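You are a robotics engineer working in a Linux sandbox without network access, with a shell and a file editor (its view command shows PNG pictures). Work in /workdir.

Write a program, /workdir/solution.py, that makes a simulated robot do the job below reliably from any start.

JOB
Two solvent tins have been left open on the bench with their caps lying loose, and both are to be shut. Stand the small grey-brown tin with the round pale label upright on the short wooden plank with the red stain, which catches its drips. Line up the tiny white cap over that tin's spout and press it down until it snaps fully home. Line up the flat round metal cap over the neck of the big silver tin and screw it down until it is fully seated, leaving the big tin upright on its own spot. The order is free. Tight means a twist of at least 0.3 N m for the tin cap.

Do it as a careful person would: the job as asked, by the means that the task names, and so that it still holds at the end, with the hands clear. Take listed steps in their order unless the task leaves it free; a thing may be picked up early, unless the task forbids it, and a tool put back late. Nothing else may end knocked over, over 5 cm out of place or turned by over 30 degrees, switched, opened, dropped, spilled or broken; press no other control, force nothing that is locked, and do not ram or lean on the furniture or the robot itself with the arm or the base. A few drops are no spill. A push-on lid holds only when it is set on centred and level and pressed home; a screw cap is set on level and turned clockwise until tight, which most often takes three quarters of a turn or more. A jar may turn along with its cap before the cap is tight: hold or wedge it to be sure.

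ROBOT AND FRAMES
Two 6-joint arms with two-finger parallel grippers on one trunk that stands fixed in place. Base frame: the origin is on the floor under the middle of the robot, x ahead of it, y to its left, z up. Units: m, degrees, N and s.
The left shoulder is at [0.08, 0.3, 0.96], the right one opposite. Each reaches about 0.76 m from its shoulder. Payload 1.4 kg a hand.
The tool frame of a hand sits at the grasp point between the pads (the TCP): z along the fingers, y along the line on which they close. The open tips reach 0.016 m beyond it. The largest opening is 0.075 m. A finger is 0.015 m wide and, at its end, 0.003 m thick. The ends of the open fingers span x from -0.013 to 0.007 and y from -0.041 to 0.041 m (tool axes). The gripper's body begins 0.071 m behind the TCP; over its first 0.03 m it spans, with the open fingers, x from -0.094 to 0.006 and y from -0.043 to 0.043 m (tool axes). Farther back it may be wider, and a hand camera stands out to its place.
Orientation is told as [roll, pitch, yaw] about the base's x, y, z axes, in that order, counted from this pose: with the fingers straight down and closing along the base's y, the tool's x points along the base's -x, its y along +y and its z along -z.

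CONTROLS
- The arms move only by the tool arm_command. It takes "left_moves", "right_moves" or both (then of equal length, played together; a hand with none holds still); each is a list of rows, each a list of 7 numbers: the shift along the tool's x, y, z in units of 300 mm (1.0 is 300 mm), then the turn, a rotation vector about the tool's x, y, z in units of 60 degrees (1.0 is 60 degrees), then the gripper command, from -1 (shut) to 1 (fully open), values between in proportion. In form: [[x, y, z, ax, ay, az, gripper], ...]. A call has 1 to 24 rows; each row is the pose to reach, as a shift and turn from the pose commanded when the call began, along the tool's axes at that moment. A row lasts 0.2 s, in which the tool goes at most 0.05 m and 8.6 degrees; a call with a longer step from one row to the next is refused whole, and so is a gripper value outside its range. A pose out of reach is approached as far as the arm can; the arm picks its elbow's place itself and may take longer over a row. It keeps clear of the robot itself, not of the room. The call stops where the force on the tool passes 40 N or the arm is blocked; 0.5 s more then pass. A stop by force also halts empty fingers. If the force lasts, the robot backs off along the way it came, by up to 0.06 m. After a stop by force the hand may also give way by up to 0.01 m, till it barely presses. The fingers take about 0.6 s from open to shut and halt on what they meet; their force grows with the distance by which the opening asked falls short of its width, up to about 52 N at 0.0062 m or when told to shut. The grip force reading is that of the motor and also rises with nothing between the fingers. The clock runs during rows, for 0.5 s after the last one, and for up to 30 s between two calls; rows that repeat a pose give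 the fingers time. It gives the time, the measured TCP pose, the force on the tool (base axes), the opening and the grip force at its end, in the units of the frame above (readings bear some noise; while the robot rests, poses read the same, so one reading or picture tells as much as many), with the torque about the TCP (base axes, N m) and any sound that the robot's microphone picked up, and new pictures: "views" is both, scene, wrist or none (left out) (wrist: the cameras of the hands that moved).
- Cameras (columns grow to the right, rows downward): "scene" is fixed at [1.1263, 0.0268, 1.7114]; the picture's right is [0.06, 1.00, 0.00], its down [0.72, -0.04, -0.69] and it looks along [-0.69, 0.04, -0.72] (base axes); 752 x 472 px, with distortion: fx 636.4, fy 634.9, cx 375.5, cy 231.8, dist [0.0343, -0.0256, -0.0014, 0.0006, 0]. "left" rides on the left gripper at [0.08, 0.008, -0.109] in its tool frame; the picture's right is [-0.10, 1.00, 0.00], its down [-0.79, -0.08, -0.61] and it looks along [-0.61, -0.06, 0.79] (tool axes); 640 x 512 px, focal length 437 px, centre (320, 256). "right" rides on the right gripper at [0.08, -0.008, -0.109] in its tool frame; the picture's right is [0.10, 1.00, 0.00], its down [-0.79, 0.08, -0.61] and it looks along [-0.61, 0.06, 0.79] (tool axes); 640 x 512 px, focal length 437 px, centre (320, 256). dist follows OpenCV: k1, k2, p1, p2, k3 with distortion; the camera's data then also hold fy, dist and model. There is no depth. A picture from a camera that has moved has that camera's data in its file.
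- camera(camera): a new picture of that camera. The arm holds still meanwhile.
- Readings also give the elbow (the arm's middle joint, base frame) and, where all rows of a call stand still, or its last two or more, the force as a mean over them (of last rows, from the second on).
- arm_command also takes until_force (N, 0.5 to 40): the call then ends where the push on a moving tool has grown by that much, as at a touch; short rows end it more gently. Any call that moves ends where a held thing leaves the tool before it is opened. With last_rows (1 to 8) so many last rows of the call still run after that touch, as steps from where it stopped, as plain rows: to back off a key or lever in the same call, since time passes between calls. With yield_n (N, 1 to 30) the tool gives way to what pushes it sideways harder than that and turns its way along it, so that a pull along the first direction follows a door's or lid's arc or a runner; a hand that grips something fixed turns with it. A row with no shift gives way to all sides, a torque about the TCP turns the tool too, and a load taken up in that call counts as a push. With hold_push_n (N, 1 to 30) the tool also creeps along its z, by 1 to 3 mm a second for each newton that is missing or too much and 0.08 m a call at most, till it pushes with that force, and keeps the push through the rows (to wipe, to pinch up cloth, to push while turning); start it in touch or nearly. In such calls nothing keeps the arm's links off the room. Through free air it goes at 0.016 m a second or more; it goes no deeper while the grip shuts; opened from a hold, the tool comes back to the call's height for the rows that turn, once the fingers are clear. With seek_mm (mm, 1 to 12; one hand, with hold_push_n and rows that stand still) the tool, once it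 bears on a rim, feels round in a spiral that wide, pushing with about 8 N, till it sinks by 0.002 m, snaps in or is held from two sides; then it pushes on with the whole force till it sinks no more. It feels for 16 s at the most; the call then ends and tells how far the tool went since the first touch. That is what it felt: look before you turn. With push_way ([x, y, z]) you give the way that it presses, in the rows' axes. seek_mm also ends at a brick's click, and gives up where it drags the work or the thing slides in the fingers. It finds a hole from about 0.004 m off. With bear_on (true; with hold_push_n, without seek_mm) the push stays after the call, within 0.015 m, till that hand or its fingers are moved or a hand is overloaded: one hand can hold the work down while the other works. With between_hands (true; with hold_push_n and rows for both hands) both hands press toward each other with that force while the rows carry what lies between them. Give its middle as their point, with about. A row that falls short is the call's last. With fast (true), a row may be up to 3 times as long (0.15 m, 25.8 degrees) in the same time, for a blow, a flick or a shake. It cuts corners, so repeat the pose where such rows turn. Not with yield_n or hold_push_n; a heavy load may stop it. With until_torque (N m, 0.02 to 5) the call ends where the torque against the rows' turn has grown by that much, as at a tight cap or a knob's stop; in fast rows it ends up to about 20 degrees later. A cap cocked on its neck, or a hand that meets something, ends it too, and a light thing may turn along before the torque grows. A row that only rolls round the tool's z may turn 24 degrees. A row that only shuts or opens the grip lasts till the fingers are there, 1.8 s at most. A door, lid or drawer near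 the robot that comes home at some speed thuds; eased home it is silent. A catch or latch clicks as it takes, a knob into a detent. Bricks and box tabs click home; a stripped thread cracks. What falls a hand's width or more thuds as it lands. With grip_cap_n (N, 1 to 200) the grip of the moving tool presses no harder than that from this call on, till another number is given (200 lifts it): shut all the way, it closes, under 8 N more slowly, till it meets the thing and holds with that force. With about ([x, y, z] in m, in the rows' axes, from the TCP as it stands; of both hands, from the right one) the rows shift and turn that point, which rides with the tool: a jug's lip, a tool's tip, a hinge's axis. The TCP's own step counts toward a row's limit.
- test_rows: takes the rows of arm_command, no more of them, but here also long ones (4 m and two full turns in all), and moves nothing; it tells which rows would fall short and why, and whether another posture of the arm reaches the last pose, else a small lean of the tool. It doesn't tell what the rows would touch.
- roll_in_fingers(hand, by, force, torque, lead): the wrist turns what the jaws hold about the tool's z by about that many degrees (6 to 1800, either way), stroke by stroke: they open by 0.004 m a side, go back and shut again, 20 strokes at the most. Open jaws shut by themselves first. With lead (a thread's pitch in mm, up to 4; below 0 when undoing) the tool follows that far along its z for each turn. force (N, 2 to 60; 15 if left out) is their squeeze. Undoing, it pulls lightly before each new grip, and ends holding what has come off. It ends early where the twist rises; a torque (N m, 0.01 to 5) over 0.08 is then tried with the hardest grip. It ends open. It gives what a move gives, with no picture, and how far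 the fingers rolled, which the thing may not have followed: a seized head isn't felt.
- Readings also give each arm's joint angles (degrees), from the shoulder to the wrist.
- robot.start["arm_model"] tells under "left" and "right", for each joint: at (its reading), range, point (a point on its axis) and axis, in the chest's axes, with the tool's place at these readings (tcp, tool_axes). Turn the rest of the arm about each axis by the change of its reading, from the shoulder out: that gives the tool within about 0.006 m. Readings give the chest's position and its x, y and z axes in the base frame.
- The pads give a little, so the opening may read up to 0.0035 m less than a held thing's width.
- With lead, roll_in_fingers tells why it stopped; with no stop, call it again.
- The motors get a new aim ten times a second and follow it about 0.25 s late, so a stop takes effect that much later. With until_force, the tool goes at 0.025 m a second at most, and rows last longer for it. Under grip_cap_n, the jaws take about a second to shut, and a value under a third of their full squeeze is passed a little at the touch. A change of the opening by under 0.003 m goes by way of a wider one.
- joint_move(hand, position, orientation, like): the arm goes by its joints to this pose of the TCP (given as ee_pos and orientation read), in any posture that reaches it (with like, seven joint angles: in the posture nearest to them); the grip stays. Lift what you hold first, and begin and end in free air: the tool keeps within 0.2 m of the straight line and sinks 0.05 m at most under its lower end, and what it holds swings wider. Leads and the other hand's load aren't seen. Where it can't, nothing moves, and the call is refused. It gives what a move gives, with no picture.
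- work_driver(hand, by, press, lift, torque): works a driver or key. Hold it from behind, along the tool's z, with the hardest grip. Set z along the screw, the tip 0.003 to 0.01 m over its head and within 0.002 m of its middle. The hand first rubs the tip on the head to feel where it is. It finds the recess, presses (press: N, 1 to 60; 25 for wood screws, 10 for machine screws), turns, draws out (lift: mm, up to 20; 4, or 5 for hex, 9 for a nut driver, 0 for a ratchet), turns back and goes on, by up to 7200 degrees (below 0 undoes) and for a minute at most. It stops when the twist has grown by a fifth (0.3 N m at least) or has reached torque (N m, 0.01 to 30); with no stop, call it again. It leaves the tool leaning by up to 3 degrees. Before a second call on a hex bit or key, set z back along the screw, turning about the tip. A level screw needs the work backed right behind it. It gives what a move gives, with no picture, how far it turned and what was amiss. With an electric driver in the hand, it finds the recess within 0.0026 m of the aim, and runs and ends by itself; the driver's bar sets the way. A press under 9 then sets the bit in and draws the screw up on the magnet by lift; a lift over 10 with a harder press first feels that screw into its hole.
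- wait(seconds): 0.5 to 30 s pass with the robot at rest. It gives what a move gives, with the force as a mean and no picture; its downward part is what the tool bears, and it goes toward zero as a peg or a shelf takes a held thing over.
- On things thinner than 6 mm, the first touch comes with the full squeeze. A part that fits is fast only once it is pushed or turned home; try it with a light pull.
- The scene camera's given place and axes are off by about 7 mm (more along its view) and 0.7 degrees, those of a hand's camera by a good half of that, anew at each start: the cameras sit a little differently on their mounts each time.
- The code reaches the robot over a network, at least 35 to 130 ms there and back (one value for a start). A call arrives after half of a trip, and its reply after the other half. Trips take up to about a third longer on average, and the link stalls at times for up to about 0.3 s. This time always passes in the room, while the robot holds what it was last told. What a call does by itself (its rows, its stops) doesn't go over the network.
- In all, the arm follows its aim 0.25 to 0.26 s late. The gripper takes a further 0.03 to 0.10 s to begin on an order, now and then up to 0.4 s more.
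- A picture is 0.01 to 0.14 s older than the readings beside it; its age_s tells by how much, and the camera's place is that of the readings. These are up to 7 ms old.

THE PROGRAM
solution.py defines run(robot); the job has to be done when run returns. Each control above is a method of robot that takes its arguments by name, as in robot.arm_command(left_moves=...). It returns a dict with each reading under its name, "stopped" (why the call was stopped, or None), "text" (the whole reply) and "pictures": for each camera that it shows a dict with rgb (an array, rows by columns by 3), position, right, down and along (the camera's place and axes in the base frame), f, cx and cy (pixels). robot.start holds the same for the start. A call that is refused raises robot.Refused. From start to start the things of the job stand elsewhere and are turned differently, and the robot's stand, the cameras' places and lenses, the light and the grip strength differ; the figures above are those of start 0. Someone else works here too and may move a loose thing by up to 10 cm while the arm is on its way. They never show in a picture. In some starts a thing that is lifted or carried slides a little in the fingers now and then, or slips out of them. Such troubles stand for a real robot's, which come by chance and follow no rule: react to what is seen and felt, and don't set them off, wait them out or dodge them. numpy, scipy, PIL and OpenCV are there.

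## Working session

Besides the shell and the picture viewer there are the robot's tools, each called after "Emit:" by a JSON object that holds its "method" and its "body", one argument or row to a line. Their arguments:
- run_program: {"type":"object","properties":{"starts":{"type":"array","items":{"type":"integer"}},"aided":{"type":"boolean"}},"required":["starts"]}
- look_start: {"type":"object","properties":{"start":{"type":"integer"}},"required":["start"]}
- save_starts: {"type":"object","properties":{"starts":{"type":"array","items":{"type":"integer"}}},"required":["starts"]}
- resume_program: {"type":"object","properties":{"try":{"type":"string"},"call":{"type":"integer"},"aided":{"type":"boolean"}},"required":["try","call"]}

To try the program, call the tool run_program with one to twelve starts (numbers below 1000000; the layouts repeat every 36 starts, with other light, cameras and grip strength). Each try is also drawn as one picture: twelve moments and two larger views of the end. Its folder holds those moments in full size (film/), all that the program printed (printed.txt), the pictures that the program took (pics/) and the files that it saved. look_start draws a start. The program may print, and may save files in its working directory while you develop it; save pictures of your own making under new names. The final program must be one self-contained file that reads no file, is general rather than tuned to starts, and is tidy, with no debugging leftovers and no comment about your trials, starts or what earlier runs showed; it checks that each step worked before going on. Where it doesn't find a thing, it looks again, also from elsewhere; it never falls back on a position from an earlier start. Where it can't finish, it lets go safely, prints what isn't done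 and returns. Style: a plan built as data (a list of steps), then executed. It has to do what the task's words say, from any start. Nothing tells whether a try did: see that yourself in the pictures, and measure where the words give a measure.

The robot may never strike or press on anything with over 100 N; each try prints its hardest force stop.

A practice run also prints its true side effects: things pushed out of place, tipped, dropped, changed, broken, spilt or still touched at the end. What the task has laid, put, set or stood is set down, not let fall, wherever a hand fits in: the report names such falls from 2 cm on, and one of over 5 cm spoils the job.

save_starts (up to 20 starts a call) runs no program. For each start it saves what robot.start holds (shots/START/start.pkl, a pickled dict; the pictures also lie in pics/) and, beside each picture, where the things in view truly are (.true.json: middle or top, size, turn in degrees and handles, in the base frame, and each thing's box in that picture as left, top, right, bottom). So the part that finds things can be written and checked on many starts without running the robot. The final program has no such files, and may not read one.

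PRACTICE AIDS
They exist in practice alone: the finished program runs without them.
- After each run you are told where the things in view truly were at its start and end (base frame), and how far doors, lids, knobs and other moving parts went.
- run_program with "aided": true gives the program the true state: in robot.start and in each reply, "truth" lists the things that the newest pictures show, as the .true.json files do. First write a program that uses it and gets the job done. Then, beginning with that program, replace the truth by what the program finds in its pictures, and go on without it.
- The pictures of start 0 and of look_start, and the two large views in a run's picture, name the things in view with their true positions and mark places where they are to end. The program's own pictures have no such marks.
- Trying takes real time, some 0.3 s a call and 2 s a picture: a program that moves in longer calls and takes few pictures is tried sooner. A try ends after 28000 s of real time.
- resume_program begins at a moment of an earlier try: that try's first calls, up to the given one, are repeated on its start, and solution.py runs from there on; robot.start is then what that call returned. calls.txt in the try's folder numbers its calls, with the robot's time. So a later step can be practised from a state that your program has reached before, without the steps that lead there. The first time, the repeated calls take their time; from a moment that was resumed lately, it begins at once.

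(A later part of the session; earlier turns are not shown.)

View /workdir/pics/sv0.png

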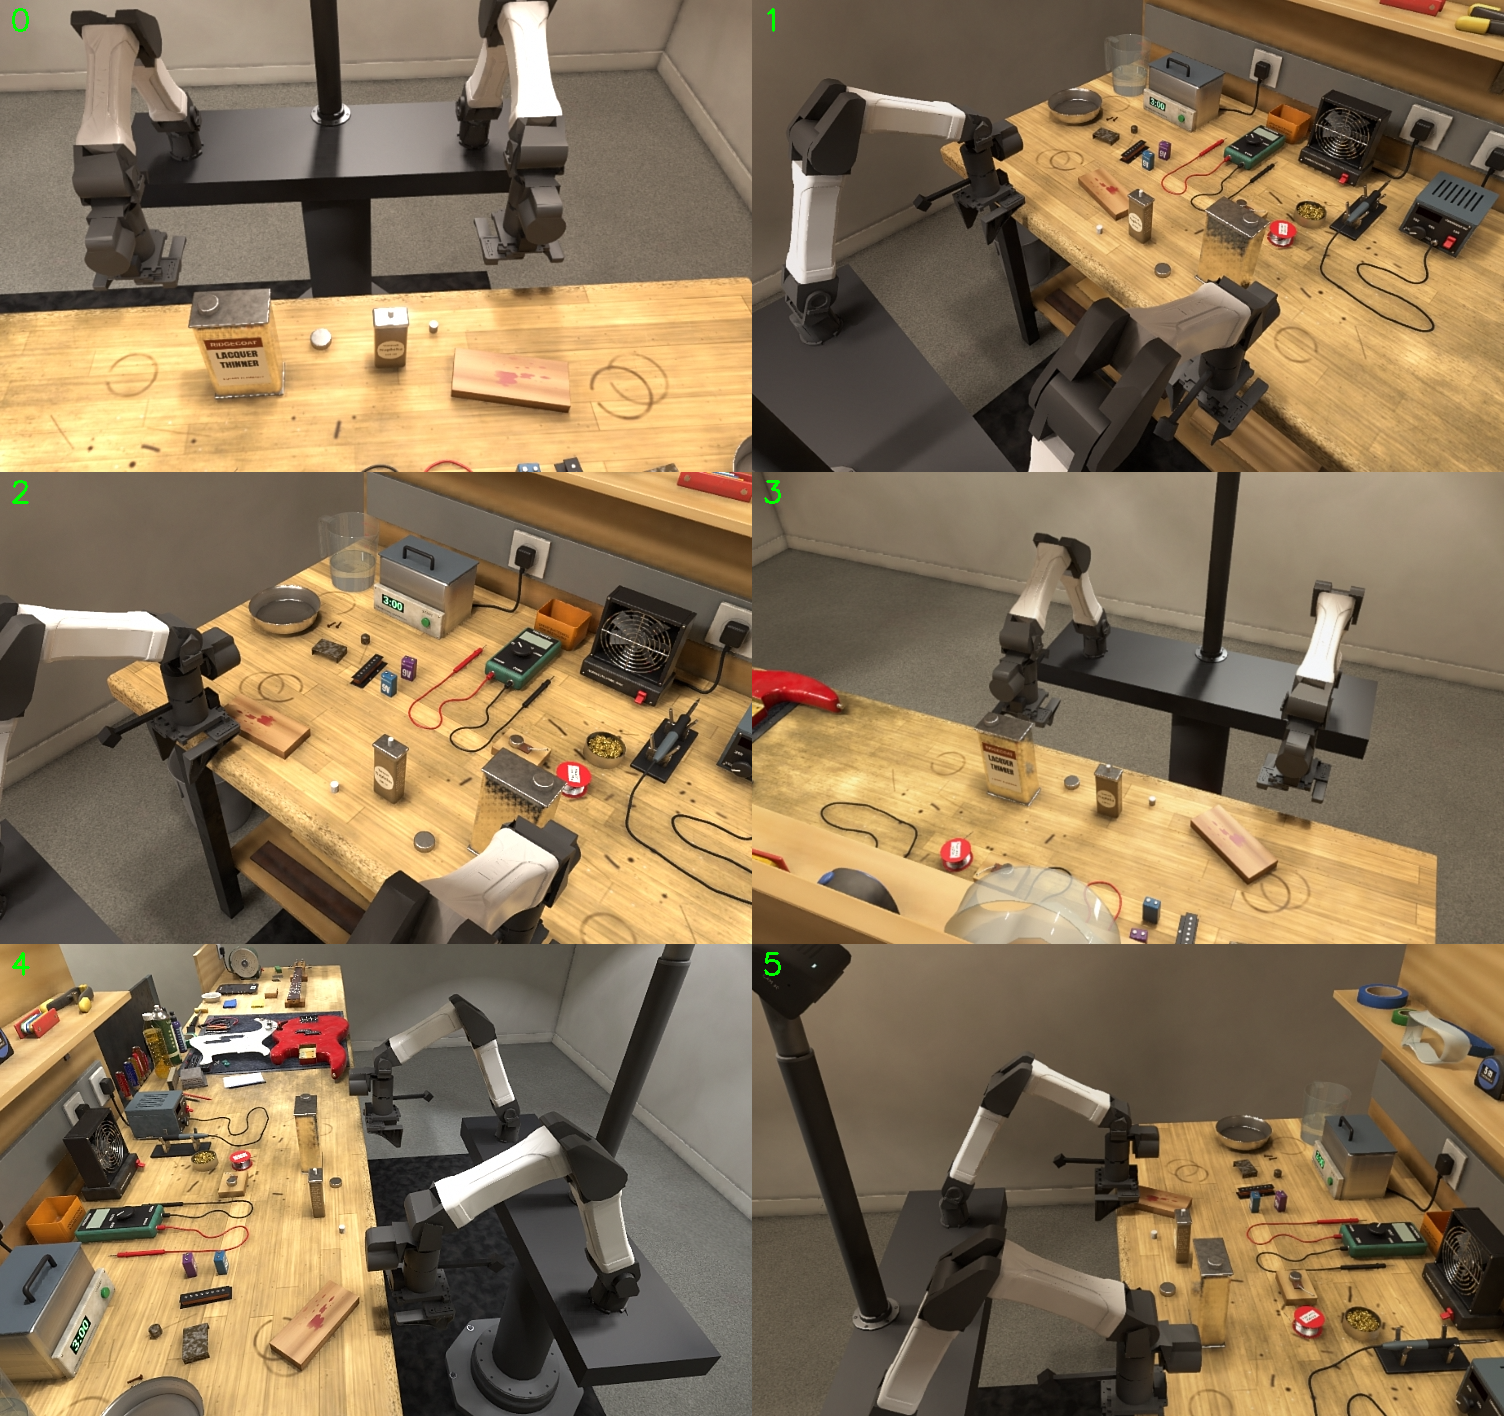

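View /workdir/pics/sv6.png

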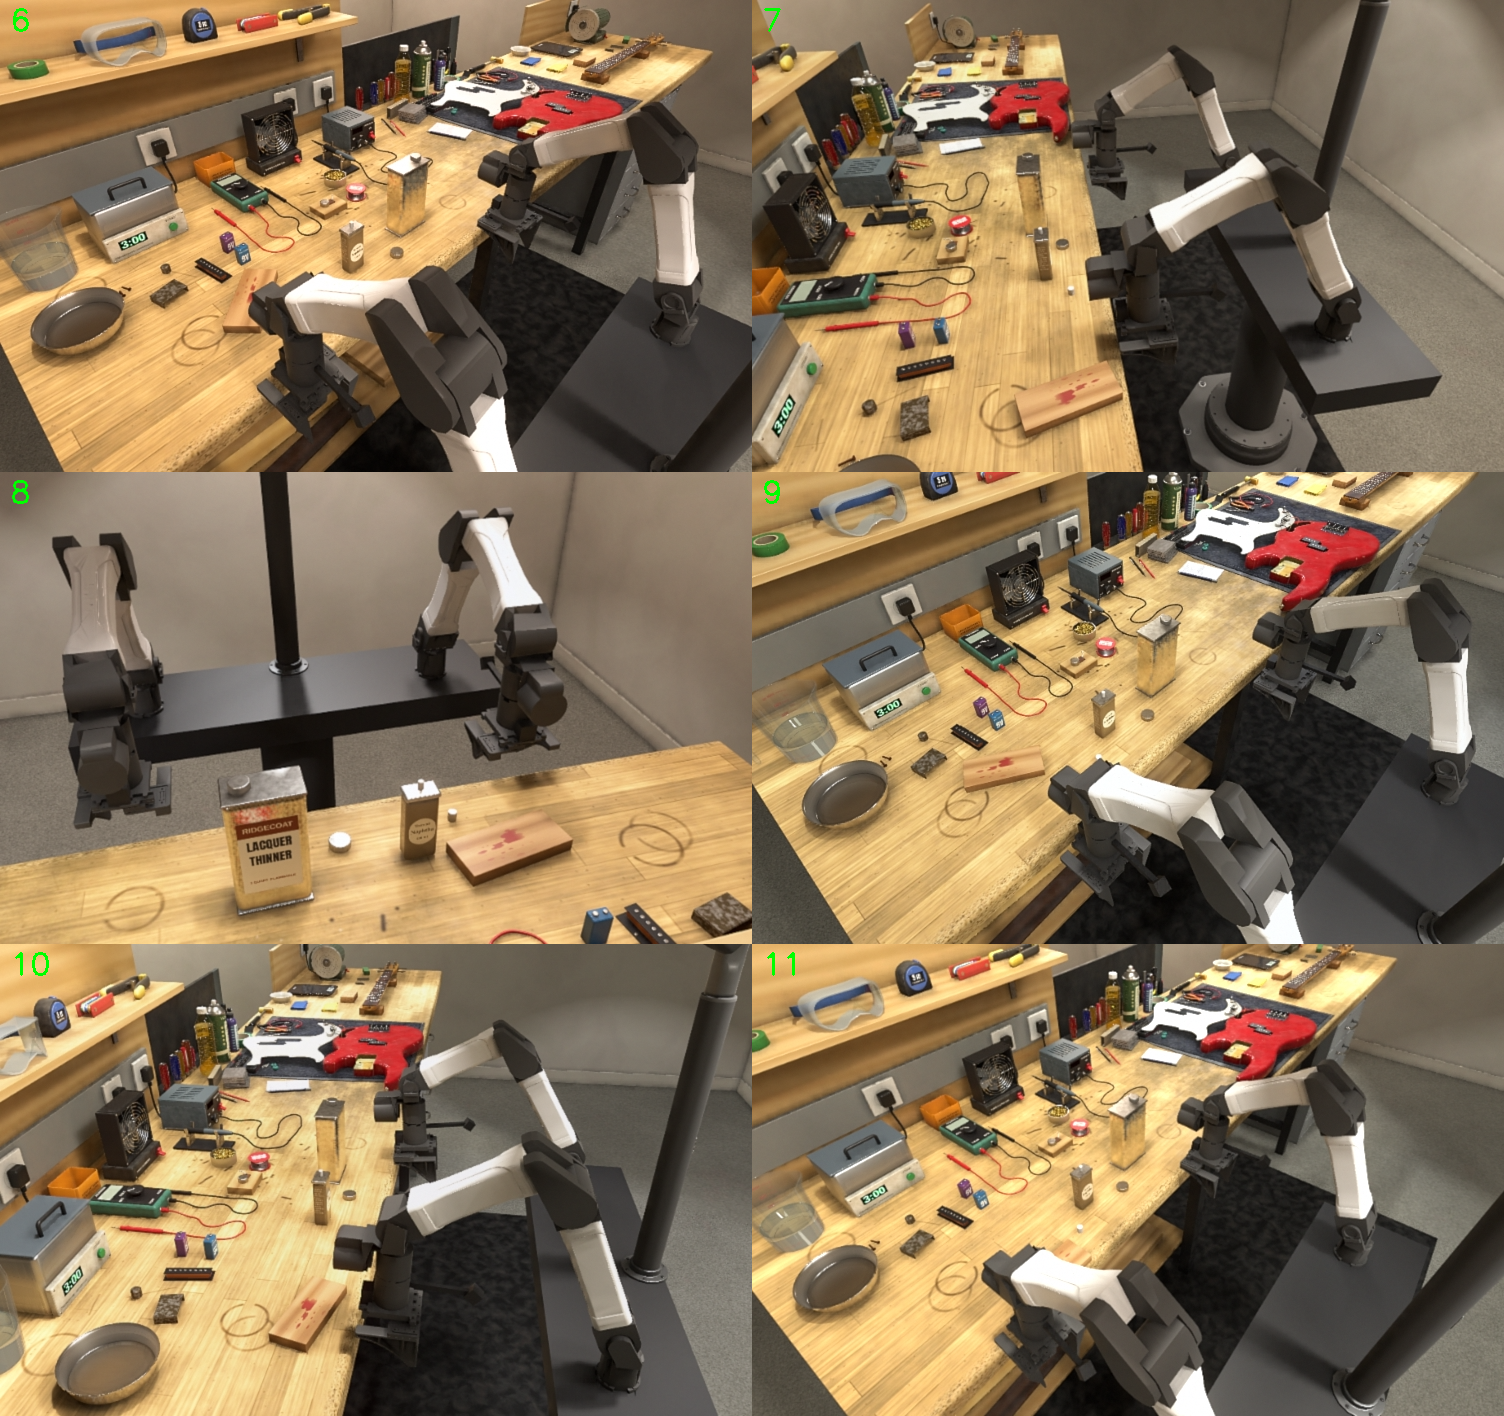

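View /workdir/pics/sv24.png

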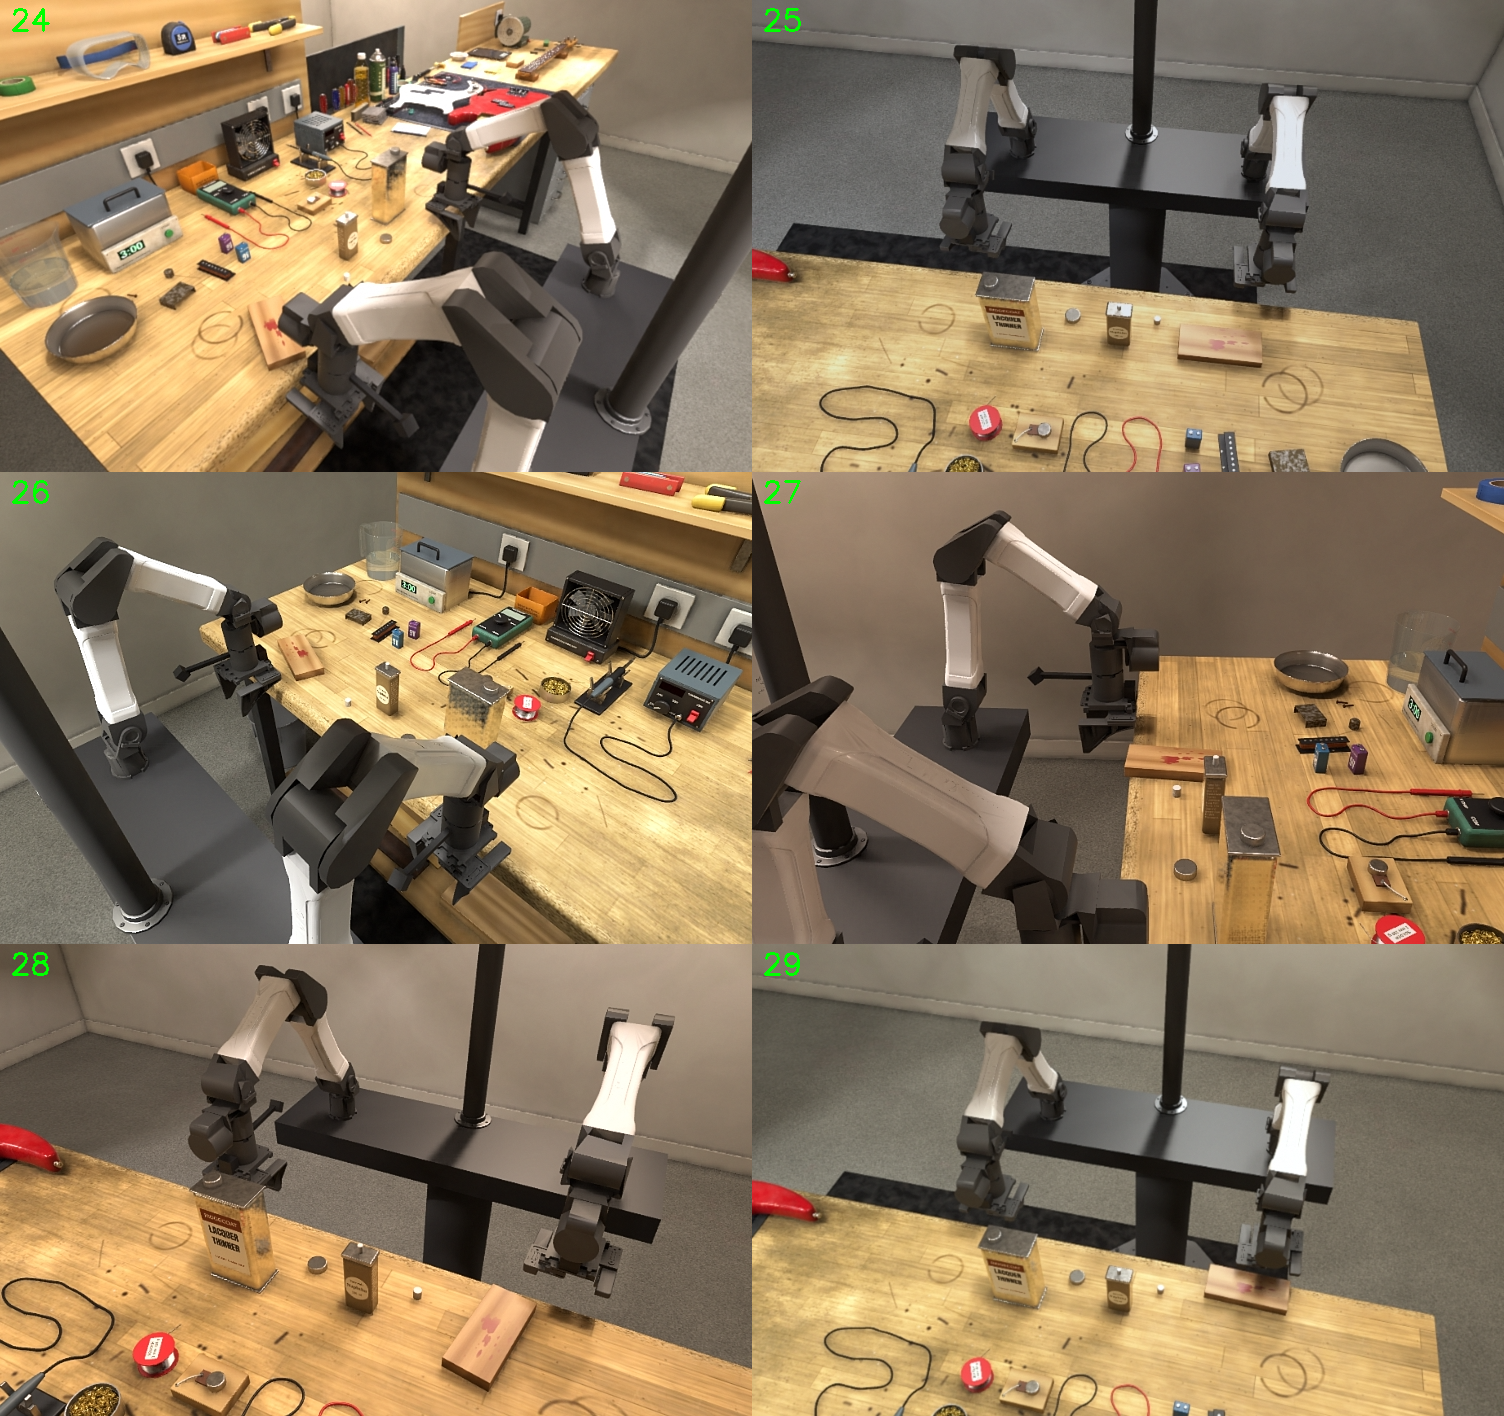

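```bash
mkdir -p /workdir/dev && cd /workdir && cat > dev/base.py <<'E'
import time, pickle, os
import numpy as np, cv2
from scipy.spatial.transform import Rotation as Rot
from scipy.optimize import least_squares

DOWN = np.diag([-1.0, 1.0, -1.0])
def rpy_to_R(o): return Rot.from_euler('xyz', o, degrees=True).as_matrix() @ DOWN
def R_to_rpy(R): return Rot.from_matrix(R @ DOWN).as_euler('xyz', degrees=True)
def aim(yaw, pitch, roll=0.0):
    return Rot.from_euler('yz', [-pitch, yaw], degrees=True).as_matrix() @ DOWN @ Rot.from_euler('z', roll, degrees=True).as_matrix()
def rotv(v): return Rot.from_rotvec(v).as_matrix()
def logR(R): return Rot.from_matrix(R).as_rotvec()

class Kin:
    def __init__(s, start, hand):
        m = start['arm_model'][hand]; idx=[0,1,3,4,5,6]
        c=np.array(start['chest position'])
        s.at=np.array(m['at'])[idx]; s.rng=np.array(m['range'])[idx]
        s.pt=np.array(m['point'])[idx]+c; s.ax=np.array(m['axis'])[idx]; s.ax/=np.linalg.norm(s.ax,axis=1)[:,None]
        s.tcp=np.array(m['tcp'])+c; s.R=Rot.from_matrix(np.array(m['tool_axes']).T).as_matrix()
    def fk(s,q,full=False):
        R=np.eye(3); t=np.zeros(3); P=[];A=[]
        for i in range(6):
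            P.append(R@s.pt[i]+t); A.append(R@s.ax[i])
            Ri=cv2.Rodrigues(s.ax[i]*np.radians(q[i]-s.at[i]))[0]
            t=t+R@(s.pt[i]-Ri@s.pt[i]); R=R@Ri
        if full: return R@s.tcp+t, R@s.R, np.array(P), np.array(A)
        return R@s.tcp+t, R@s.R
    def ik(s,p,R,q0=None,margin=2.0):
        q=np.array(s.at if q0 is None else q0,float)
        for it in range(60):
            pp,RR,P,A=s.fk(q,True)
            e=np.r_[p-pp,0.2*cv2.Rodrigues(R@RR.T)[0].ravel()]
            if np.linalg.norm(e)<2e-4: return q,True
            J=np.vstack([np.cross(A,pp-P).T,0.2*A.T])
            dq=np.degrees(np.linalg.solve(J.T@J+2e-5*np.eye(6),J.T@e))
            dq*=min(1,20/np.abs(dq).max())
            q=np.clip(q+dq,s.rng[:,0]+margin,s.rng[:,1]-margin)
        return q,False
E
cat > dev/reach.py <<'E'
import sys; sys.path.insert(0,'dev')
from base import *
st=pickle.load(open('shots/0/start.pkl','rb')); k=Kin(st,'right')
print('max radial reach from j1 axis (elbow>=25deg)')
for z in (0.907,0.96,1.0,1.03,1.05,1.085,1.12,1.16):
    row=[]
    for th in (0,15,25,35,45,55,65,75,90):
        ok=[]
        q=None
        for r in np.arange(0.3,0.8,0.01):
            q1,o=k.ik(np.array([0.06+r,-0.3,z]),aim(0,th))
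            if o and q1[2]>25: ok.append(r)
        row.append(f'{th}:{min(ok):.2f}-{max(ok):.2f}' if ok else f'{th}:   none  ')
    print(z,' '.join(row))
print('yaw range at neck')
for n in ((0.54,-0.30),(0.54,-0.2),(0.59,-0.25),(0.64,-0.15),(0.64,-0.25),(0.69,-0.15),(0.69,-0.25)):
    row=[]
    for th in (25,35,45,55,65,75,90):
        ok=[]
        for y in range(-120,121,5):
            q1,o=k.ik(np.array([*n,1.085]),aim(y,th))
            if o and q1[2]>22: ok.append(y)
        row.append(f'{th}:{min(ok)}..{max(ok)}' if ok else f'{th}: none')
    print(n,' '.join(row))
E
time python3 dev/reach.py
```

```text
max radial reach from j1 axis (elbow>=25deg)
0.907 0:0.30-0.44 15:0.30-0.51 25:0.30-0.56 35:0.30-0.60 45:0.30-0.65 55:0.30-0.69 65:0.30-0.72 75:0.32-0.75 90:0.47-0.77
0.96 0:0.30-0.40 15:0.30-0.49 25:0.30-0.53 35:0.30-0.58 45:0.30-0.63 55:0.30-0.67 65:0.30-0.71 75:0.30-0.74 90:0.35-0.77
1.0 0:0.30-0.34 15:0.30-0.46 25:0.30-0.51 35:0.30-0.56 45:0.30-0.61 55:0.30-0.65 65:0.30-0.70 75:0.30-0.73 90:0.31-0.76
1.03 0:   none   15:0.30-0.43 25:0.30-0.49 35:0.30-0.54 45:0.30-0.59 55:0.30-0.64 65:0.30-0.68 75:0.30-0.72 90:0.30-0.76
1.05 0:   none   15:0.30-0.40 25:0.30-0.47 35:0.30-0.53 45:0.30-0.58 55:0.30-0.63 65:0.30-0.67 75:0.30-0.71 90:0.30-0.75
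1.085 0:   none   15:   none   25:0.30-0.43 35:0.30-0.50 45:0.30-0.55 55:0.30-0.60 65:0.30-0.65 75:0.30-0.70 90:0.30-0.74
1.12 0:   none   15:   none   25:0.30-0.36 35:0.30-0.46 45:0.30-0.52 55:0.30-0.58 65:0.30-0.63 75:0.30-0.68 90:0.30-0.73
1.16 0:   none   15:   none   25:   none   35:0.30-0.40 45:0.30-0.48 55:0.30-0.54 65:0.30-0.60 75:0.30-0.65 90:0.30-0.71
yaw range at neck
(0.54, -0.3) 25: none 35:-30..30 45:-50..50 55:-60..60 65:-65..65 75:-65..65 90:-65..65
(0.54, -0.2) 25: none 35:-10..35 45:-35..60 55:-45..70 65:-50..75 75:-55..80 90:-50..75
(0.59, -0.25) 25: none 35: none 45:-25..35 55:-40..55 65:-50..60 75:-60..70 90:-60..70
(0.64, -0.15) 25: none 35: none 45: none 55:-5..30 65:-25..55 75:-40..65 90:-55..80
(0.64, -0.25) 25: none 35: none 45: none 55:-25..35 65:-40..50 75:-50..60 90:-60..70
(0.69, -0.15) 25: none 35: none 45: none 55: none 65:-5..30 75:-25..50 90:-45..70
(0.69, -0.25) 25: none 35: none 45: none 55: none 65:-25..30 75:-40..50 90:-60..65
real	2m11.512s
user	2m5.388s
sys	0m4.323s
```

```bash
cd /workdir && cat > dev/base.py <<'E'
import time, pickle, os
import numpy as np, cv2
from scipy.spatial.transform import Rotation as Rot
from scipy.optimize import least_squares

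DOWN = np.diag([-1.0, 1.0, -1.0])
def rotv(v): return cv2.Rodrigues(np.asarray(v,float))[0]
def logR(R): return Rot.from_matrix(R).as_rotvec()
def rx(a): return rotv([np.radians(a),0,0])
def ry(a): return rotv([0,np.radians(a),0])
def rz(a): return rotv([0,0,np.radians(a)])
def rpy_to_R(o): return rz(o[2])@ry(o[1])@rx(o[0])@DOWN
def R_to_rpy(R): return Rot.from_matrix(R @ DOWN).as_euler('xyz', degrees=True)
def aim(yaw, pitch, roll=0.0): return rz(yaw)@ry(-pitch)@DOWN@rz(roll)
SIDE={'left':1,'right':-1}
def ik(hand,p,R):
    """joint angles: base yaw (ccw), shoulder, elbow, wrist pitch, wrist side, roll"""
    W=np.asarray(p)-0.166*R[:,2]-0.044*R[:,0]-[0.06,0.3*SIDE[hand],0.96]
    yaw=np.degrees(np.arctan2(W[1],W[0])); L=rz(-yaw)@R; d=L[:,2]
    side=np.degrees(np.arcsin(np.clip(d[1],-1,1))); phi=np.degrees(np.arctan2(d[0],d[2]))
    if phi<-60: phi+=360
    r=np.hypot(W[0],W[1])-0.02-0.0743*np.sin(np.radians(phi)); h=W[2]-0.0743*np.cos(np.radians(phi))
    c=(r*r+h*h-0.264**2-0.2522**2)/(2*0.264*0.2522)
    if abs(c)>1: return None
    e=np.arccos(c); q2=np.degrees(np.arctan2(r,h)-np.arctan2(0.2522*np.sin(e),0.264+0.2522*c)); q3=np.degrees(e)+13.76
    M=(ry(phi-180)@rx(side)@DOWN).T@L
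    return np.array([yaw,q2,q3,phi-q2-q3,side,np.degrees(np.arctan2(M[1,0],M[0,0]))])
LO=np.array([-120,-85,30,-85,-84,-114]); HI=np.array([120,112,172,85,84,114])
def slack(hand,p,R):
    q=ik(hand,p,R)
    return -99 if q is None else float(min((q-LO).min(),(HI-q).min()))
def fk(hand,q):
    yaw,q2,q3,q4,side,roll=q; phi=q2+q3+q4
    u=lambda a: np.array([np.sin(np.radians(a)),0,np.cos(np.radians(a))])
    W=np.array([0.02,0,0])+0.264*u(q2)+0.2522*u(q2+q3-13.76)+0.0743*u(phi)
    R=rz(yaw)@ry(phi-180)@rx(side)@DOWN@rz(roll)
    return rz(yaw)@W+[0.06,0.3*SIDE[hand],0.96]+0.166*R[:,2]+0.044*R[:,0],R
CAM_P={'left':np.array([0.08,0.008,-0.109]),'right':np.array([0.08,-0.008,-0.109])}
def _camR(s):
    M=np.array([[-0.1*s,1,0],[-0.79,-0.08*s,-0.61],[-0.61,-0.06*s,0.79]]).T
    U,_,V=np.linalg.svd(M); return U@V
CAM_R={'left':_camR(1),'right':_camR(-1)}
E
cat > dev/rob.py <<'E'
class Bot:
    def __init__(s,robot):
        s.r=robot; s.last=dict(robot.start); s.grip={'left':1.0,'right':1.0}; s.n=0
        s.cmd={h:s.pose(h) for h in SIDE}
    def upd(s,o):
        s.last.update(o); return o
    def pose(s,h): return np.array(s.last[h+'_ee_pos']),rpy_to_R(s.last[h+'_orientation'])
    def show(s,h,tag=''):
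        L=s.last
        print(f"[{L['t']:.1f}] {tag} {h} p{L[h+'_ee_pos']} o{L[h+'_orientation']} F{L[h+'_contact_force']} T{L[h+'_wrist_torque']} w{L[h+'_grip_width']} g{L[h+'_grip_force']} q{L[h+'_joint angles']} stop={L.get('stopped')}")
    def rows(s,h,p,R,step=0.04,ang=7.5,grip=None,frm=None):
        p0,R0=frm or s.cmd[h]; d=R0.T@(np.asarray(p)-p0); w=np.degrees(logR(R0.T@R))
        n=max(1,int(np.ceil(max(np.linalg.norm(d)/step,np.linalg.norm(w)/ang))))
        g=s.grip[h] if grip is None else grip
        return [[*(d*k/n/0.3),*(w*k/n/60),g] for k in range(1,n+1)]
    def go(s,h,p,R,step=0.04,ang=7.5,grip=None,**kw):
        if grip is not None: s.grip[h]=grip
        while True:
            rows=s.rows(h,p,R,step,ang); p0,R0=s.cmd[h]; part=rows[:24]
            o=s.upd(s.r.arm_command(**{h+'_moves':[[float(x) for x in r] for r in part]},views='none',**kw))
            l=np.array(part[-1]); s.cmd[h]=(p0+R0@l[:3]*0.3,R0@rotv(np.radians(l[3:6]*60)))
            if o['stopped']:
                print('STOP',o['stopped']); s.cmd[h]=s.pose(h); return o
            if len(rows)<=24: return o
    def goq(s,h,p,R):
        q0=ik(h,*s.cmd[h]); q1=ik(h,p,R); n=int(np.ceil(np.abs(q1-q0).max()/4.0))+1
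        path=[fk(h,q0+(q1-q0)*k/n) for k in range(1,n+1)]
        return s.path(h,path)
    def path(s,h,path,**kw):
        for i in range(0,len(path),24):
            p0,R0=s.cmd[h]
            rows=[[float(x) for x in (*(R0.T@(p-p0)/0.3),*(np.degrees(logR(R0.T@R))/60),s.grip[h])] for p,R in path[i:i+24]]
            o=s.upd(s.r.arm_command(**{h+'_moves':rows},views='none',**kw)); s.cmd[h]=path[i:i+24][-1]
            if o['stopped']:
                print('STOP',o['stopped']); s.cmd[h]=s.pose(h); return o
        return o
    def shot(s,cam,tag=''):
        o=s.upd(s.r.camera(camera=cam)); s.n+=1
        d={k:v for k,v in s.last.items() if k not in('pictures','arm_model')}; d['pic']=o['pictures'][cam]; d['cam']=cam; d['cmd']=dict(s.cmd)
        pickle.dump(d,open(f's{s.n:03d}_{cam}_{tag}.pkl','wb')); return o['pictures'][cam]
def truth(b,name):
    t=b.last['truth']
    if isinstance(t,dict): t=t['things']
    for x in t:
        if x['name']==name: return x
E
cat > dev/t1.py <<'E'
import sys; sys.path.insert(0,'dev')
from base import *
st=pickle.load(open('shots/0/start.pkl','rb'))
for h in SIDE:
    p,R=np.array(st[h+'_ee_pos']),rpy_to_R(st[h+'_orientation']); q=ik(h,p,R); print(q.round(2),st[h+'_joint angles'],fk(h,q)[0]-p,logR(fk(h,q)[1].T@R))
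    c=st['pictures'][h]; print(R.T@(c['position']-p), R.T@np.array([c['right'],c['down'],c['along']]).T)
# best overview poses for the left hand
rng=np.random.default_rng(0); res=[]
for i in range(100000):
    q=LO+5+(HI-LO-10)*rng.random(6); q[0]=rng.uniform(-70,30); q[1]=rng.uniform(-40,60)
    p,R=fk('left',q); c=p+R@CAM_P['left']; C=R@CAM_R['left']; a=C@np.array([0,-0.3,1]); a/=np.linalg.norm(a)
    if a[2]>-0.3 or p[2]<1.14: continue
    hit=c+a*(0.9-c[2])/a[2]
    if np.hypot(hit[0]-0.58,hit[1]-0.1)<0.08: res.append((np.degrees(np.arccos(-a[2])),c,q,p))
res.sort(key=lambda r:r[0])
for r in res[:25]: print(round(r[0]),r[1].round(2),r[2].round(),r[3].round(2))
E
time python3 dev/t1.py
```

```text
[ 9.000e-02  2.651e+01  9.272e+01  6.117e+01 -3.000e-01  2.900e-01] [-0.1, 26.4, 0.0, 92.8, 61.1, 89.7, -0.3] [-5.55111512e-17  0.00000000e+00  1.11022302e-16] [-5.76697928e-19 -1.28413236e-16 -5.58045362e-19]
[ 0.08069308  0.00724844 -0.10937878] [[-9.95726177e-02 -7.86506022e-01 -6.09464184e-01]
 [ 9.94971805e-01 -7.81488153e-02 -6.17546275e-02]
 [ 8.95382303e-04 -6.12604955e-01  7.90398605e-01]]
[ 7.000e-02  2.686e+01  9.325e+01  5.980e+01 -4.000e-01 -2.300e-01] [0.1, 26.8, 0.0, 93.3, 59.8, 90.4, -0.2] [ 0.00000000e+00  0.00000000e+00 -1.11022302e-16] [3.87537206e-19 3.71991895e-17 8.81078935e-19]
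[ 0.08055024 -0.00813562 -0.1085866 ] [[ 0.09660613 -0.78670962 -0.60970004]
 [ 0.99535958  0.07781421  0.05732179]
 [ 0.0022826  -0.61238603  0.79058442]]
30 [0.45 0.29 1.27] [-19.   8.  65.  74.   2. 106.] [0.47 0.21 1.16]
35 [0.39 0.18 1.25] [-42.  17.  57.  76.  26.  69.] [0.43 0.11 1.15]
38 [0.29 0.14 1.26] [-62.  -6.  98.  61.  49.  89.] [0.34 0.1  1.14]
40 [0.28 0.27 1.28] [-45. -20.  93.  69.  30.  80.] [0.33 0.2  1.17]
41 [0.35 0.24 1.26] [-38.   6.  71.  71.  32.  63.] [0.42 0.18 1.16]
44 [0.22 0.23 1.25] [ 16. -13.  95.  80. -48. -58.] [0.31 0.22 1.16]
46 [0.25 0.25 1.28] [ 23. -11.  87.  77. -47. -67.] [0.35 0.26 1.19]
47 [0.25 0.35 1.31] [-31. -34.  95.  69.  19.  93.] [0.3  0.27 1.21]
48 [0.14 0.1  1.23] [-33. -23.  90.  76.   1. -79.] [0.25 0.13 1.16]
48 [0.23 0.3  1.25] [-45. -23.  92.  73.  27.  55.] [0.3  0.21 1.17]
49 [0.29 0.17 1.22] [ -2.  -6.  90.  57. -28. -70.] [0.4  0.17 1.14]
49 [0.32 0.37 1.22] [ -8.  -8.  76.  80. -13.  71.] [0.36 0.26 1.16]
51 [0.24 0.18 1.21] [ -2. -16.  93.  63. -17. -60.] [0.35 0.2  1.14]
55 [0.28 0.4  1.23] [ -4. -33. 106.  54.  -7.  92.] [0.35 0.3  1.16]
56 [0.19 0.19 1.19] [-41.  -5.  74.  80.  18. -13.] [0.3  0.14 1.14]
56 [0.38 0.43 1.19] [  9.   7.  63.  79. -27.  74.] [0.44 0.32 1.14]
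59 [0.19 0.35 1.21] [-11. -23.  85.  77.  -0.  33.] [0.3  0.28 1.17]
60 [0.09 0.03 1.18] [ -69.  -19.   92.   75.   35. -103.] [0.22 0.06 1.14]
real	0m42.684s
user	0m34.178s
sys	0m3.760s
```

```bash
cd /workdir && cat > dev/e1.py <<'E'
def run(robot):
    b=Bot(robot); print(os.getcwd(), os.listdir('.')); print(robot.start['truth'])
    T={n:np.array(truth(b,n)['centre']) for n in ('naphtha tin','finish test plank','thinner tin','spout cap','tin cap')}
    for h in SIDE:
        p,R=b.pose(h); b.go(h,p+[-0.02,0,0.12],R); b.show(h,'up')
    for h,s in SIDE.items():
        p,R=fk(h,[-25*s,0,70,78,5*s,106*s]); b.goq(h,p,R); b.show(h,'ov'); print(p,R_to_rpy(R)); b.shot(h,'ov')
    b.shot('scene')
    for h,s in SIDE.items():
        p,R=fk(h,[-30*s,-15,90,82,0,0]); b.goq(h,p,R); b.show(h,'ov2'); print(p,R_to_rpy(R)); b.shot(h,'ov2')
    h='right'; c=T['thinner tin']
    for dx,z,th in ((0.16,1.13,35),(0.08,1.13,48),(0.03,1.125,55)):
        p=np.array([c[0]-dx,c[1]-0.03,z]); R=aim(15,th); print(ik(h,p,R)); b.goq(h,p,R); b.show(h,'neck'); b.shot(h,'neck')
    b.goq(h,*fk(h,[30,-15,90,82,0,0]))
    c=T['tin cap']
    for dx,z,th in ((0.12,0.99,20),(0.06,0.95,35),(0.0,0.94,45)):
        p=np.array([c[0]-dx,c[1]-dx*0.5,z]); R=aim(25,th); print(ik(h,p,R)); b.go(h,p,R); b.show(h,'cap'); b.shot(h,'cap')
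    b.shot('scene'); b.shot('left','other')
    b.go(h,c+[-0.15,-0.1,0.12],aim(25,25))
    h='left'; c=T['naphtha tin']
    for dx,z,th in ((0.12,1.08,30),(0.05,1.07,45),(0.01,1.06,52)):
        p=np.array([c[0]-dx,c[1]+dx*0.3,z]); R=aim(-18,th); print(ik(h,p,R)); b.goq(h,p,R); b.show(h,'spout'); b.shot(h,'spout')
    c=T['spout cap']
    for dx,z,th in ((0.12,0.99,20),(0.06,0.95,30),(0.0,0.94,35)):
        p=np.array([c[0]-dx,c[1]+dx*0.3,z]); R=aim(-15,th); print(ik(h,p,R)); b.go(h,p,R); b.show(h,'scap'); b.shot(h,'scap')
    print(b.last['text'])
    print(b.last['truth'])
E
cat dev/base.py dev/rob.py dev/e1.py > solution.py
```

```text
(no output)
```

Emit:
{"method": "run_program", "body": {
  "starts": [0],
  "aided": true
}}

```text
start 0: the program ran to its end; ended at 63 s after 43 calls; force stops 0; side effects: none; picture: runs/004_start0/film.png
truly, at the start (base frame, m): naphtha tin middle [0.62, 0.08, 0.962], turned -90.0 degrees; finish test plank middle [0.666, 0.246, 0.91], turned -102.0 degrees; thinner tin middle [0.64, -0.12, 0.993], turned -90.0 degrees; spout cap middle [0.57, 0.15, 0.908], turned -90.0 degrees; tin cap middle [0.58, -0.02, 0.906], turned -90.0 degrees; nine volt battery middle [0.81, 0.235, 0.924], turned -90.0 degrees; spare pickup middle [0.83, 0.3, 0.908], turned -82.0 degrees; grimy bridge cover middle [0.825, 0.4, 0.908], turned -78.0 degrees
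truly, at the end (base frame, m): naphtha tin middle [0.62, 0.08, 0.962], turned -90.0 degrees; finish test plank middle [0.662, 0.305, 0.91], turned -101.0 degrees; thinner tin middle [0.64, -0.12, 0.993], turned -90.0 degrees; spout cap middle [0.57, 0.15, 0.908], turned -90.0 degrees; tin cap middle [0.58, -0.02, 0.906], turned -90.0 degrees; nine volt battery middle [0.81, 0.235, 0.924], turned -90.0 degrees; red probe lead middle [0.853, 0.145, 0.903]; black probe lead middle [0.855, 0.048, 0.903]; spare pickup middle [0.83, 0.3, 0.908], turned -82.0 degrees; nine volt battery middle [0.87, 0.235, 0.924], turned -80.0 degrees; wiring block middle [0.83, -0.035, 0.916], turned -90.0 degrees; grimy bridge cover middle [0.825, 0.4, 0.908], turned -78.0 degrees; red test probe middle [0.996, 0.175, 0.905], turned -90.0 degrees; black test probe middle [0.996, 0.022, 0.905], turned -90.0 degrees
436]
[61.6] scap left p[0.5091, 0.1681, 0.9563] o[-0.1, -30.6, -14.7] F[3.8, -2.3, 2.3] T[0.03, 0.08, 0.08] w0.075 g0.0 q[16.5, 25.1, 0.0, 81.8, 42.6, 90.8, 1.5] stop=None
[-16.5635536   36.71392626  69.21468947  39.08140859   0.89674281
  -1.28089272]
[63.0] scap left p[0.5677, 0.1489, 0.9442] o[0.0, -35.1, -15.1] F[3.1, -0.6, 1.7] T[0.0, 0.12, -0.05] w0.075 g0.0 q[16.7, 36.1, 0.0, 69.3, 39.5, 90.9, 1.4] stop=None
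taken
[{'name': 'naphtha tin', 'centre': [0.62, 0.08, 0.962], 'size': [0.048, 0.031, 0.125], 'yaw': -90.0, 'tilt': 0, 'foot_top_z': [0.9, 1.025]}, {'name': 'finish test plank', 'centre': [0.662, 0.305, 0.91], 'size': [0.16, 0.07, 0.02], 'yaw': -101.0, 'tilt': 0, 'foot_top_z': [0.9, 0.92]}, {'name': 'thinner tin', 'centre': [0.64, -0.12, 0.993], 'size': [0.096, 0.054, 0.186], 'yaw': -90.0, 'tilt': 0, 'foot_top_z': [0.9, 1.086]}, {'name': 'spout cap', 'centre': [0.57, 0.15, 0.908], 'size': [0.013, 0.013, 0.016], 'yaw': -90.0, 'tilt': 0, 'foot_top_z': [0.9, 0.916]}, {'name': 'tin cap', 'centre': [0.58, -0.02, 0.906], 'size': [0.031, 0.031, 0.012], 'yaw': -90.0, 'tilt': 0, 'foot_top_z': [0.9, 0.912]}, {'name': 'nine volt battery', 'centre': [0.81, 0.235, 0.924], 'size': [0.026, 0.018, 0.048], 'yaw': -90.0, 'tilt': 0, 'foot_top_z': [0.9, 0.948]}, {'name': 'red probe lead', 'centre': [0.853, 0.145, 0.903], 'corners': [[0.954, 0.11, 0.914], [0.94, 0.175, 0.905], [0.787, 0.168, 0.902], [0.786, 0.114, 0.902]], 'top_z': 0.914}, {'name': 'black probe lead', 'centre': [0.855, 0.048, 0.903], 'corners': [[0.954, 0.07, 0.914], [0.784, 0.075, 0.902], [0.785, 0.03, 0.902], [0.94, 0.022, 0.905]], 'top_z': 0.914}, {'name': 'spare pickup', 'centre': [0.83, 0.3, 0.908], 'size': [0.03, 0.092, 0.016], 'yaw': -82.0, 'tilt': 0, 'foot_top_z': [0.9, 0.916]}, {'name': 'nine volt battery', 'centre': [0.87, 0.235, 0.924], 'size': [0.026, 0.018, 0.048], 'yaw': -80.0, 'tilt': 0, 'foot_top_z': [0.9, 0.948]}, {'name': 'wiring block', 'centre': [0.83, -0.035, 0.916], 'size': [0.08, 0.06, 0.032], 'yaw': -90.0, 'tilt': 0, 'foot_top_z': [0.9, 0.932]}, {'name': 'grimy bridge cover', 'centre': [0.825, 0.4, 0.908], 'size': [0.06, 0.04, 0.016], 'yaw': -78.0, 'tilt': 0, 'foot_top_z': [0.9, 0.916]}, {'name': 'red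 test probe', 'centre': [0.996, 0.175, 0.905], 'size': [0.009, 0.009, 0.112], 'yaw': -90.0, 'tilt': 90, 'foot_top_z': [0.9, 0.909]}, {'name': 'black test probe', 'centre': [0.996, 0.022, 0.905], 'size': [0.009, 0.009, 0.112], 'yaw': -90.0, 'tilt': 90, 'foot_top_z': [0.9, 0.909]}]
```

```bash
cd /workdir && ls runs/004_start0 runs/004_start0/pics | head -80; cut -c1-260 runs/004_start0/printed.txt | head -50; head -5 runs/004_start0/calls.txt
cat > dev/mont.py <<'E'
import sys,glob,pickle,numpy as np,cv2
out,cols,sc=sys.argv[1],int(sys.argv[2]),float(sys.argv[3]); ims=[]
for f in sys.argv[4:]:
    im=pickle.load(open(f,'rb'))['pic']['rgb'][:,:,::-1].copy() if f.endswith('pkl') else cv2.imread(f)
    if im.shape[1]==640: im=im[::-1,::-1].copy()
    im=cv2.resize(im,(int(640*sc),int(512*sc)),interpolation=cv2.INTER_AREA); cv2.putText(im,f.split('/')[-1][:-4],(5,15),0,0.5,(0,255,0),1); ims.append(im)
while len(ims)%cols: ims.append(ims[0]*0)
cv2.imwrite(out,np.vstack([np.hstack(ims[i:i+cols]) for i in range(0,len(ims),cols)]))
E
f=(runs/004_start0/s*.pkl); python3 dev/mont.py pics/a.png 2 1 ${f[0]} ${f[1]} ${f[3]} ${f[4]}; python3 dev/mont.py pics/b.png 3 1 ${f[@]:5:6};  python3 dev/mont.py pics/c.png 3 1 ${f[@]:13:6}
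```

```text
runs/004_start0:
calls.txt
film
film.png
pics
printed.txt
s001_left_ov.pkl
s002_right_ov.pkl
s003_scene_.pkl
s004_left_ov2.pkl
s005_right_ov2.pkl
s006_right_neck.pkl
s007_right_neck.pkl
s008_right_neck.pkl
s009_right_cap.pkl
s010_right_cap.pkl
s011_right_cap.pkl
s012_scene_.pkl
s013_left_other.pkl
s014_left_spout.pkl
s015_left_spout.pkl
s016_left_spout.pkl
s017_left_scap.pkl
s018_left_scap.pkl
s019_left_scap.pkl
solution.py

runs/004_start0/pics:
000_left.json
000_left.png
000_right.json
000_right.png
000_scene.json
000_scene.png
006_left.json
006_left.png
010_right.json
010_right.png
011_scene.json
011_scene.png
015_left.json
015_left.png
019_right.json
019_right.png
022_right.json
022_right.png
024_right.json
024_right.png
026_right.json
026_right.png
030_right.json
030_right.png
032_right.json
032_right.png
034_right.json
034_right.png
035_scene.json
035_scene.png
036_left.json
036_left.png
040_left.json
040_left.png
042_left.json
042_left.png
044_left.json
044_left.png
047_left.json
047_left.png
049_left.json
049_left.png
051_left.json
051_left.png
/workdir/runs/004_start0 ['.link', 'solution.py', 'printed.txt', 'pics']
[{'name': 'naphtha tin', 'centre': [0.62, 0.08, 0.962], 'size': [0.048, 0.031, 0.125], 'yaw': -90.0, 'tilt': 0, 'foot_top_z': [0.9, 1.025]}, {'name': 'finish test plank', 'centre': [0.666, 0.246, 0.91], 'size': [0.16, 0.07, 0.02], 'yaw': -102.0, 'tilt': 0, 'fo
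[1.8] up left p[0.3741, 0.3004, 1.0035] o[-0.3, 1.3, -0.2] F[-1.3, 0.2, -2.8] T[-0.02, -0.03, 0.03] w0.075 g0.1 q[-0.2, 20.9, 0.0, 74.6, 85.8, 89.7, -0.4] stop=None
[3.2] up right p[0.3775, -0.3011, 0.9977] o[-0.4, 0.9, 0.2] F[0.5, 0.1, -2.8] T[0.01, -0.08, 0.0] w0.0749 g0.0 q[0.0, 21.1, 0.0, 75.6, 84.2, 90.4, -0.2] stop=None
[10.1] ov left p[0.4153, 0.1969, 1.1644] o[29.0, 12.1, -126.2] F[-1.3, 2.2, -2.7] T[-0.05, 0.0, 0.05] w0.075 g0.1 q[24.9, 0.5, 0.0, 70.4, 78.2, 94.8, -105.8] stop=None
[0.4147315  0.19703985 1.17045419] [  30.06407234   12.53961416 -126.18541644]
[17.5] ov right p[0.4146, -0.1972, 1.167] o[-29.6, 12.3, 126.1] F[4.1, 0.5, 3.9] T[0.04, 0.11, 0.02] w0.0749 g0.0 q[25.0, 0.1, 0.0, 70.5, 78.0, 95.0, -105.7] stop=None
[ 0.4147315  -0.19703985  1.17045419] [-30.06407234  12.53961416 126.18541644]
[24.7] ov2 left p[0.2588, 0.1866, 1.099] o[0.3, -23.2, -30.3] F[2.3, -0.1, 2.2] T[0.04, -0.01, -0.02] w0.075 g0.0 q[29.9, -14.5, 0.0, 89.5, 81.9, 90.1, -0.3] stop=None
[0.255853   0.18692422 1.09795889] [  0. -23. -30.]
[31.8] ov2 right p[0.2592, -0.1868, 1.0986] o[-0.2, -23.3, 29.8] F[2.2, -0.1, 2.5] T[-0.03, -0.07, 0.0] w0.0749 g0.1 q[29.8, -14.6, 0.0, 89.7, 81.7, 90.2, 0.0] stop=None
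[ 0.255853   -0.18692422  1.09795889] [  0. -23.  30.]
[20.36454822 30.27570782 32.86957999 81.9727926  -3.07395922  4.39860508]
[35.8] neck right p[0.4779, -0.1478, 1.1327] o[-0.1, -35.3, 15.6] F[-8.3, -3.0, -7.6] T[0.05, -0.1, 0.07] w0.0749 g0.1 q[20.7, 30.0, 0.0, 32.7, 82.1, 93.1, 4.2] stop=None
[17.07194765 33.37806469 35.82532137 62.81524763 -1.53960688  1.3867374 ]
[37.9] neck right p[0.5572, -0.1498, 1.1324] o[-0.3, -48.1, 15.3] F[-8.7, -1.2, -5.9] T[-0.01, -0.05, -0.06] w0.0749 g0.2 q[17.3, 32.6, 0.0, 36.6, 62.7, 91.8, 1.3] stop=None
[15.31662389 38.18113917 34.19084697 52.62842491 -0.25936267  0.18160924]
[39.5] neck right p[0.605, -0.1499, 1.1278] o[0.2, -54.9, 14.8] F[-11.2, -2.8, -6.0] T[-0.01, 0.0, -0.03] w0.0749 g0.1 q[15.5, 36.8, 0.0, 35.7, 52.6, 90.4, 0.4] stop=None
[28.94398567 34.41436369 57.19498399 68.43427419 -1.34798187  3.70681856]
[45.4] cap right p[0.4575, -0.0781, 0.9906] o[0.3, -20.2, 25.5] F[-8.5, -4.7, -5.0] T[0.08, -0.07, 0.05] w0.0749 g0.2 q[29.2, 33.8, 0.0, 58.2, 67.9, 91.0, 3.4] stop=None
[28.97163729 34.57274927 70.3804139  40.11153791 -2.27681284  3.2550891 ]
[46.8] cap right p[0.519, -0.0481, 0.9567] o[0.3, -35.8, 24.9] F[-1.5, -0.7, 1.3] T[0.02, 0.06, 0.01] w0.0749 g0.0 q[29.2, 33.8, 0.0, 70.5, 40.1, 92.2, 3.5] stop=None
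[28.86487311 43.0149883  63.45861046 28.5916267  -2.73184091  2.73495142]
[48.0] cap right p[0.5756, -0.019, 0.943] o[0.0, -44.8, 25.3] F[0.7, -0.1, 0.9] T[0.0, 0.17, -0.01] w0.0749 g0.0 q[29.1, 42.2, 0.0, 64.1, 29.0, 92.6, 2.7] stop=None
[-23.18083063  40.92330325  26.14363014  83.03452646   2.58776648
  -4.48978673]
[54.1] spout left p[0.4976, 0.1149, 1.0843] o[-0.2, -30.5, -18.4] F[5.5, -3.0, 5.1] T[0.07, 0.07, -0.01] w0.075 g0.2 q[23.4, 39.8, 0.0, 27.2, 82.6, 92.3, 4.3] stop=None
[-22.62298644  37.3619626   42.71964677  55.01174479   3.26716956
  -3.27249433]
[56.7] spout left p[0.5688, 0.0927, 1.0677] o[-0.2, -44.6, -18.2] F[9.3, -4.5, 5.0] T[0.02, 0.13, 0.02] w0.075 g0.1 q[22.9, 37.6, 0.0, 42.7, 55.2, 93.1, 3.4] stop=None
[-22.28196545  40.22799676  44.76534939  43.08437851   3.37304274
  -2.63929178]
[58.5] spout left p[0.6071, 0.0814, 1.0672] o[-0.4, -52.5, -17.8] F[6.9, -3.1, 3.8] T[0.0, 0.1, 0.06] w0.075 g0.1 q[22.5, 39.4, 0.0, 44.8, 43.3, 93.3, 2.8] stop=None
[-16.34511994  20.96686822  77.25499829  61.78320807   0.4600208
  -1.26402644]
[60.5] scap left p[0.4524, 0.1852, 0.9874] o[0.2, -20.1, -15.0] F[-0.4, -0.9, -0.5] T[-0.02, -0.07, 0.08] w0.075 g0.1 q[16.4, 21.4, 0.0, 77.3, 61.3, 90.7, 1.4] stop=None
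[-16.4908818   25.90517944  81.80219087  42.30102906   0.74537781
  -1.29121436]
[61.6] scap left p[0.5091, 0.1681, 0.9563] o[-0.1, -30.6, -14.7] F[3.8, -2.3, 2.3] T[0.03, 0.08, 0.08] w0.075 g0.0 q[16.5, 25.1, 0.0, 81.8, 42.6, 90.8, 1.5] stop=None
[-16.5635536   36.71392626  69.21468947  39.08140859   0.89674281
  -1.28089272]
[63.0] scap left p[0.5677, 0.1489, 0.9442] o[0.0, -35.1, -15.1] F[3.1, -0.6, 1.7] T[0.0, 0.12, -0.05] w0.075 g0.0 q[16.7, 36.1, 0.0, 69.3, 39.5, 90.9, 1.4] stop=None
taken
[{'name': 'naphtha tin', 'centre': [0.62, 0.08, 0.962], 'size': [0.048, 0.031, 0.125], 'yaw': -90.0, 'tilt': 0, 'foot_top_z': [0.9, 1.025]}, {'name': 'finish test plank', 'centre': [0.662, 0.305, 0.91], 'size': [0.16, 0.07, 0.02], 'yaw': -101.0, 'tilt': 0, 'fo
1 1.8 s arm_command
2 3.2 s arm_command
3 8.7 s arm_command
4 10.1 s arm_command
5 10.3 s camera
```

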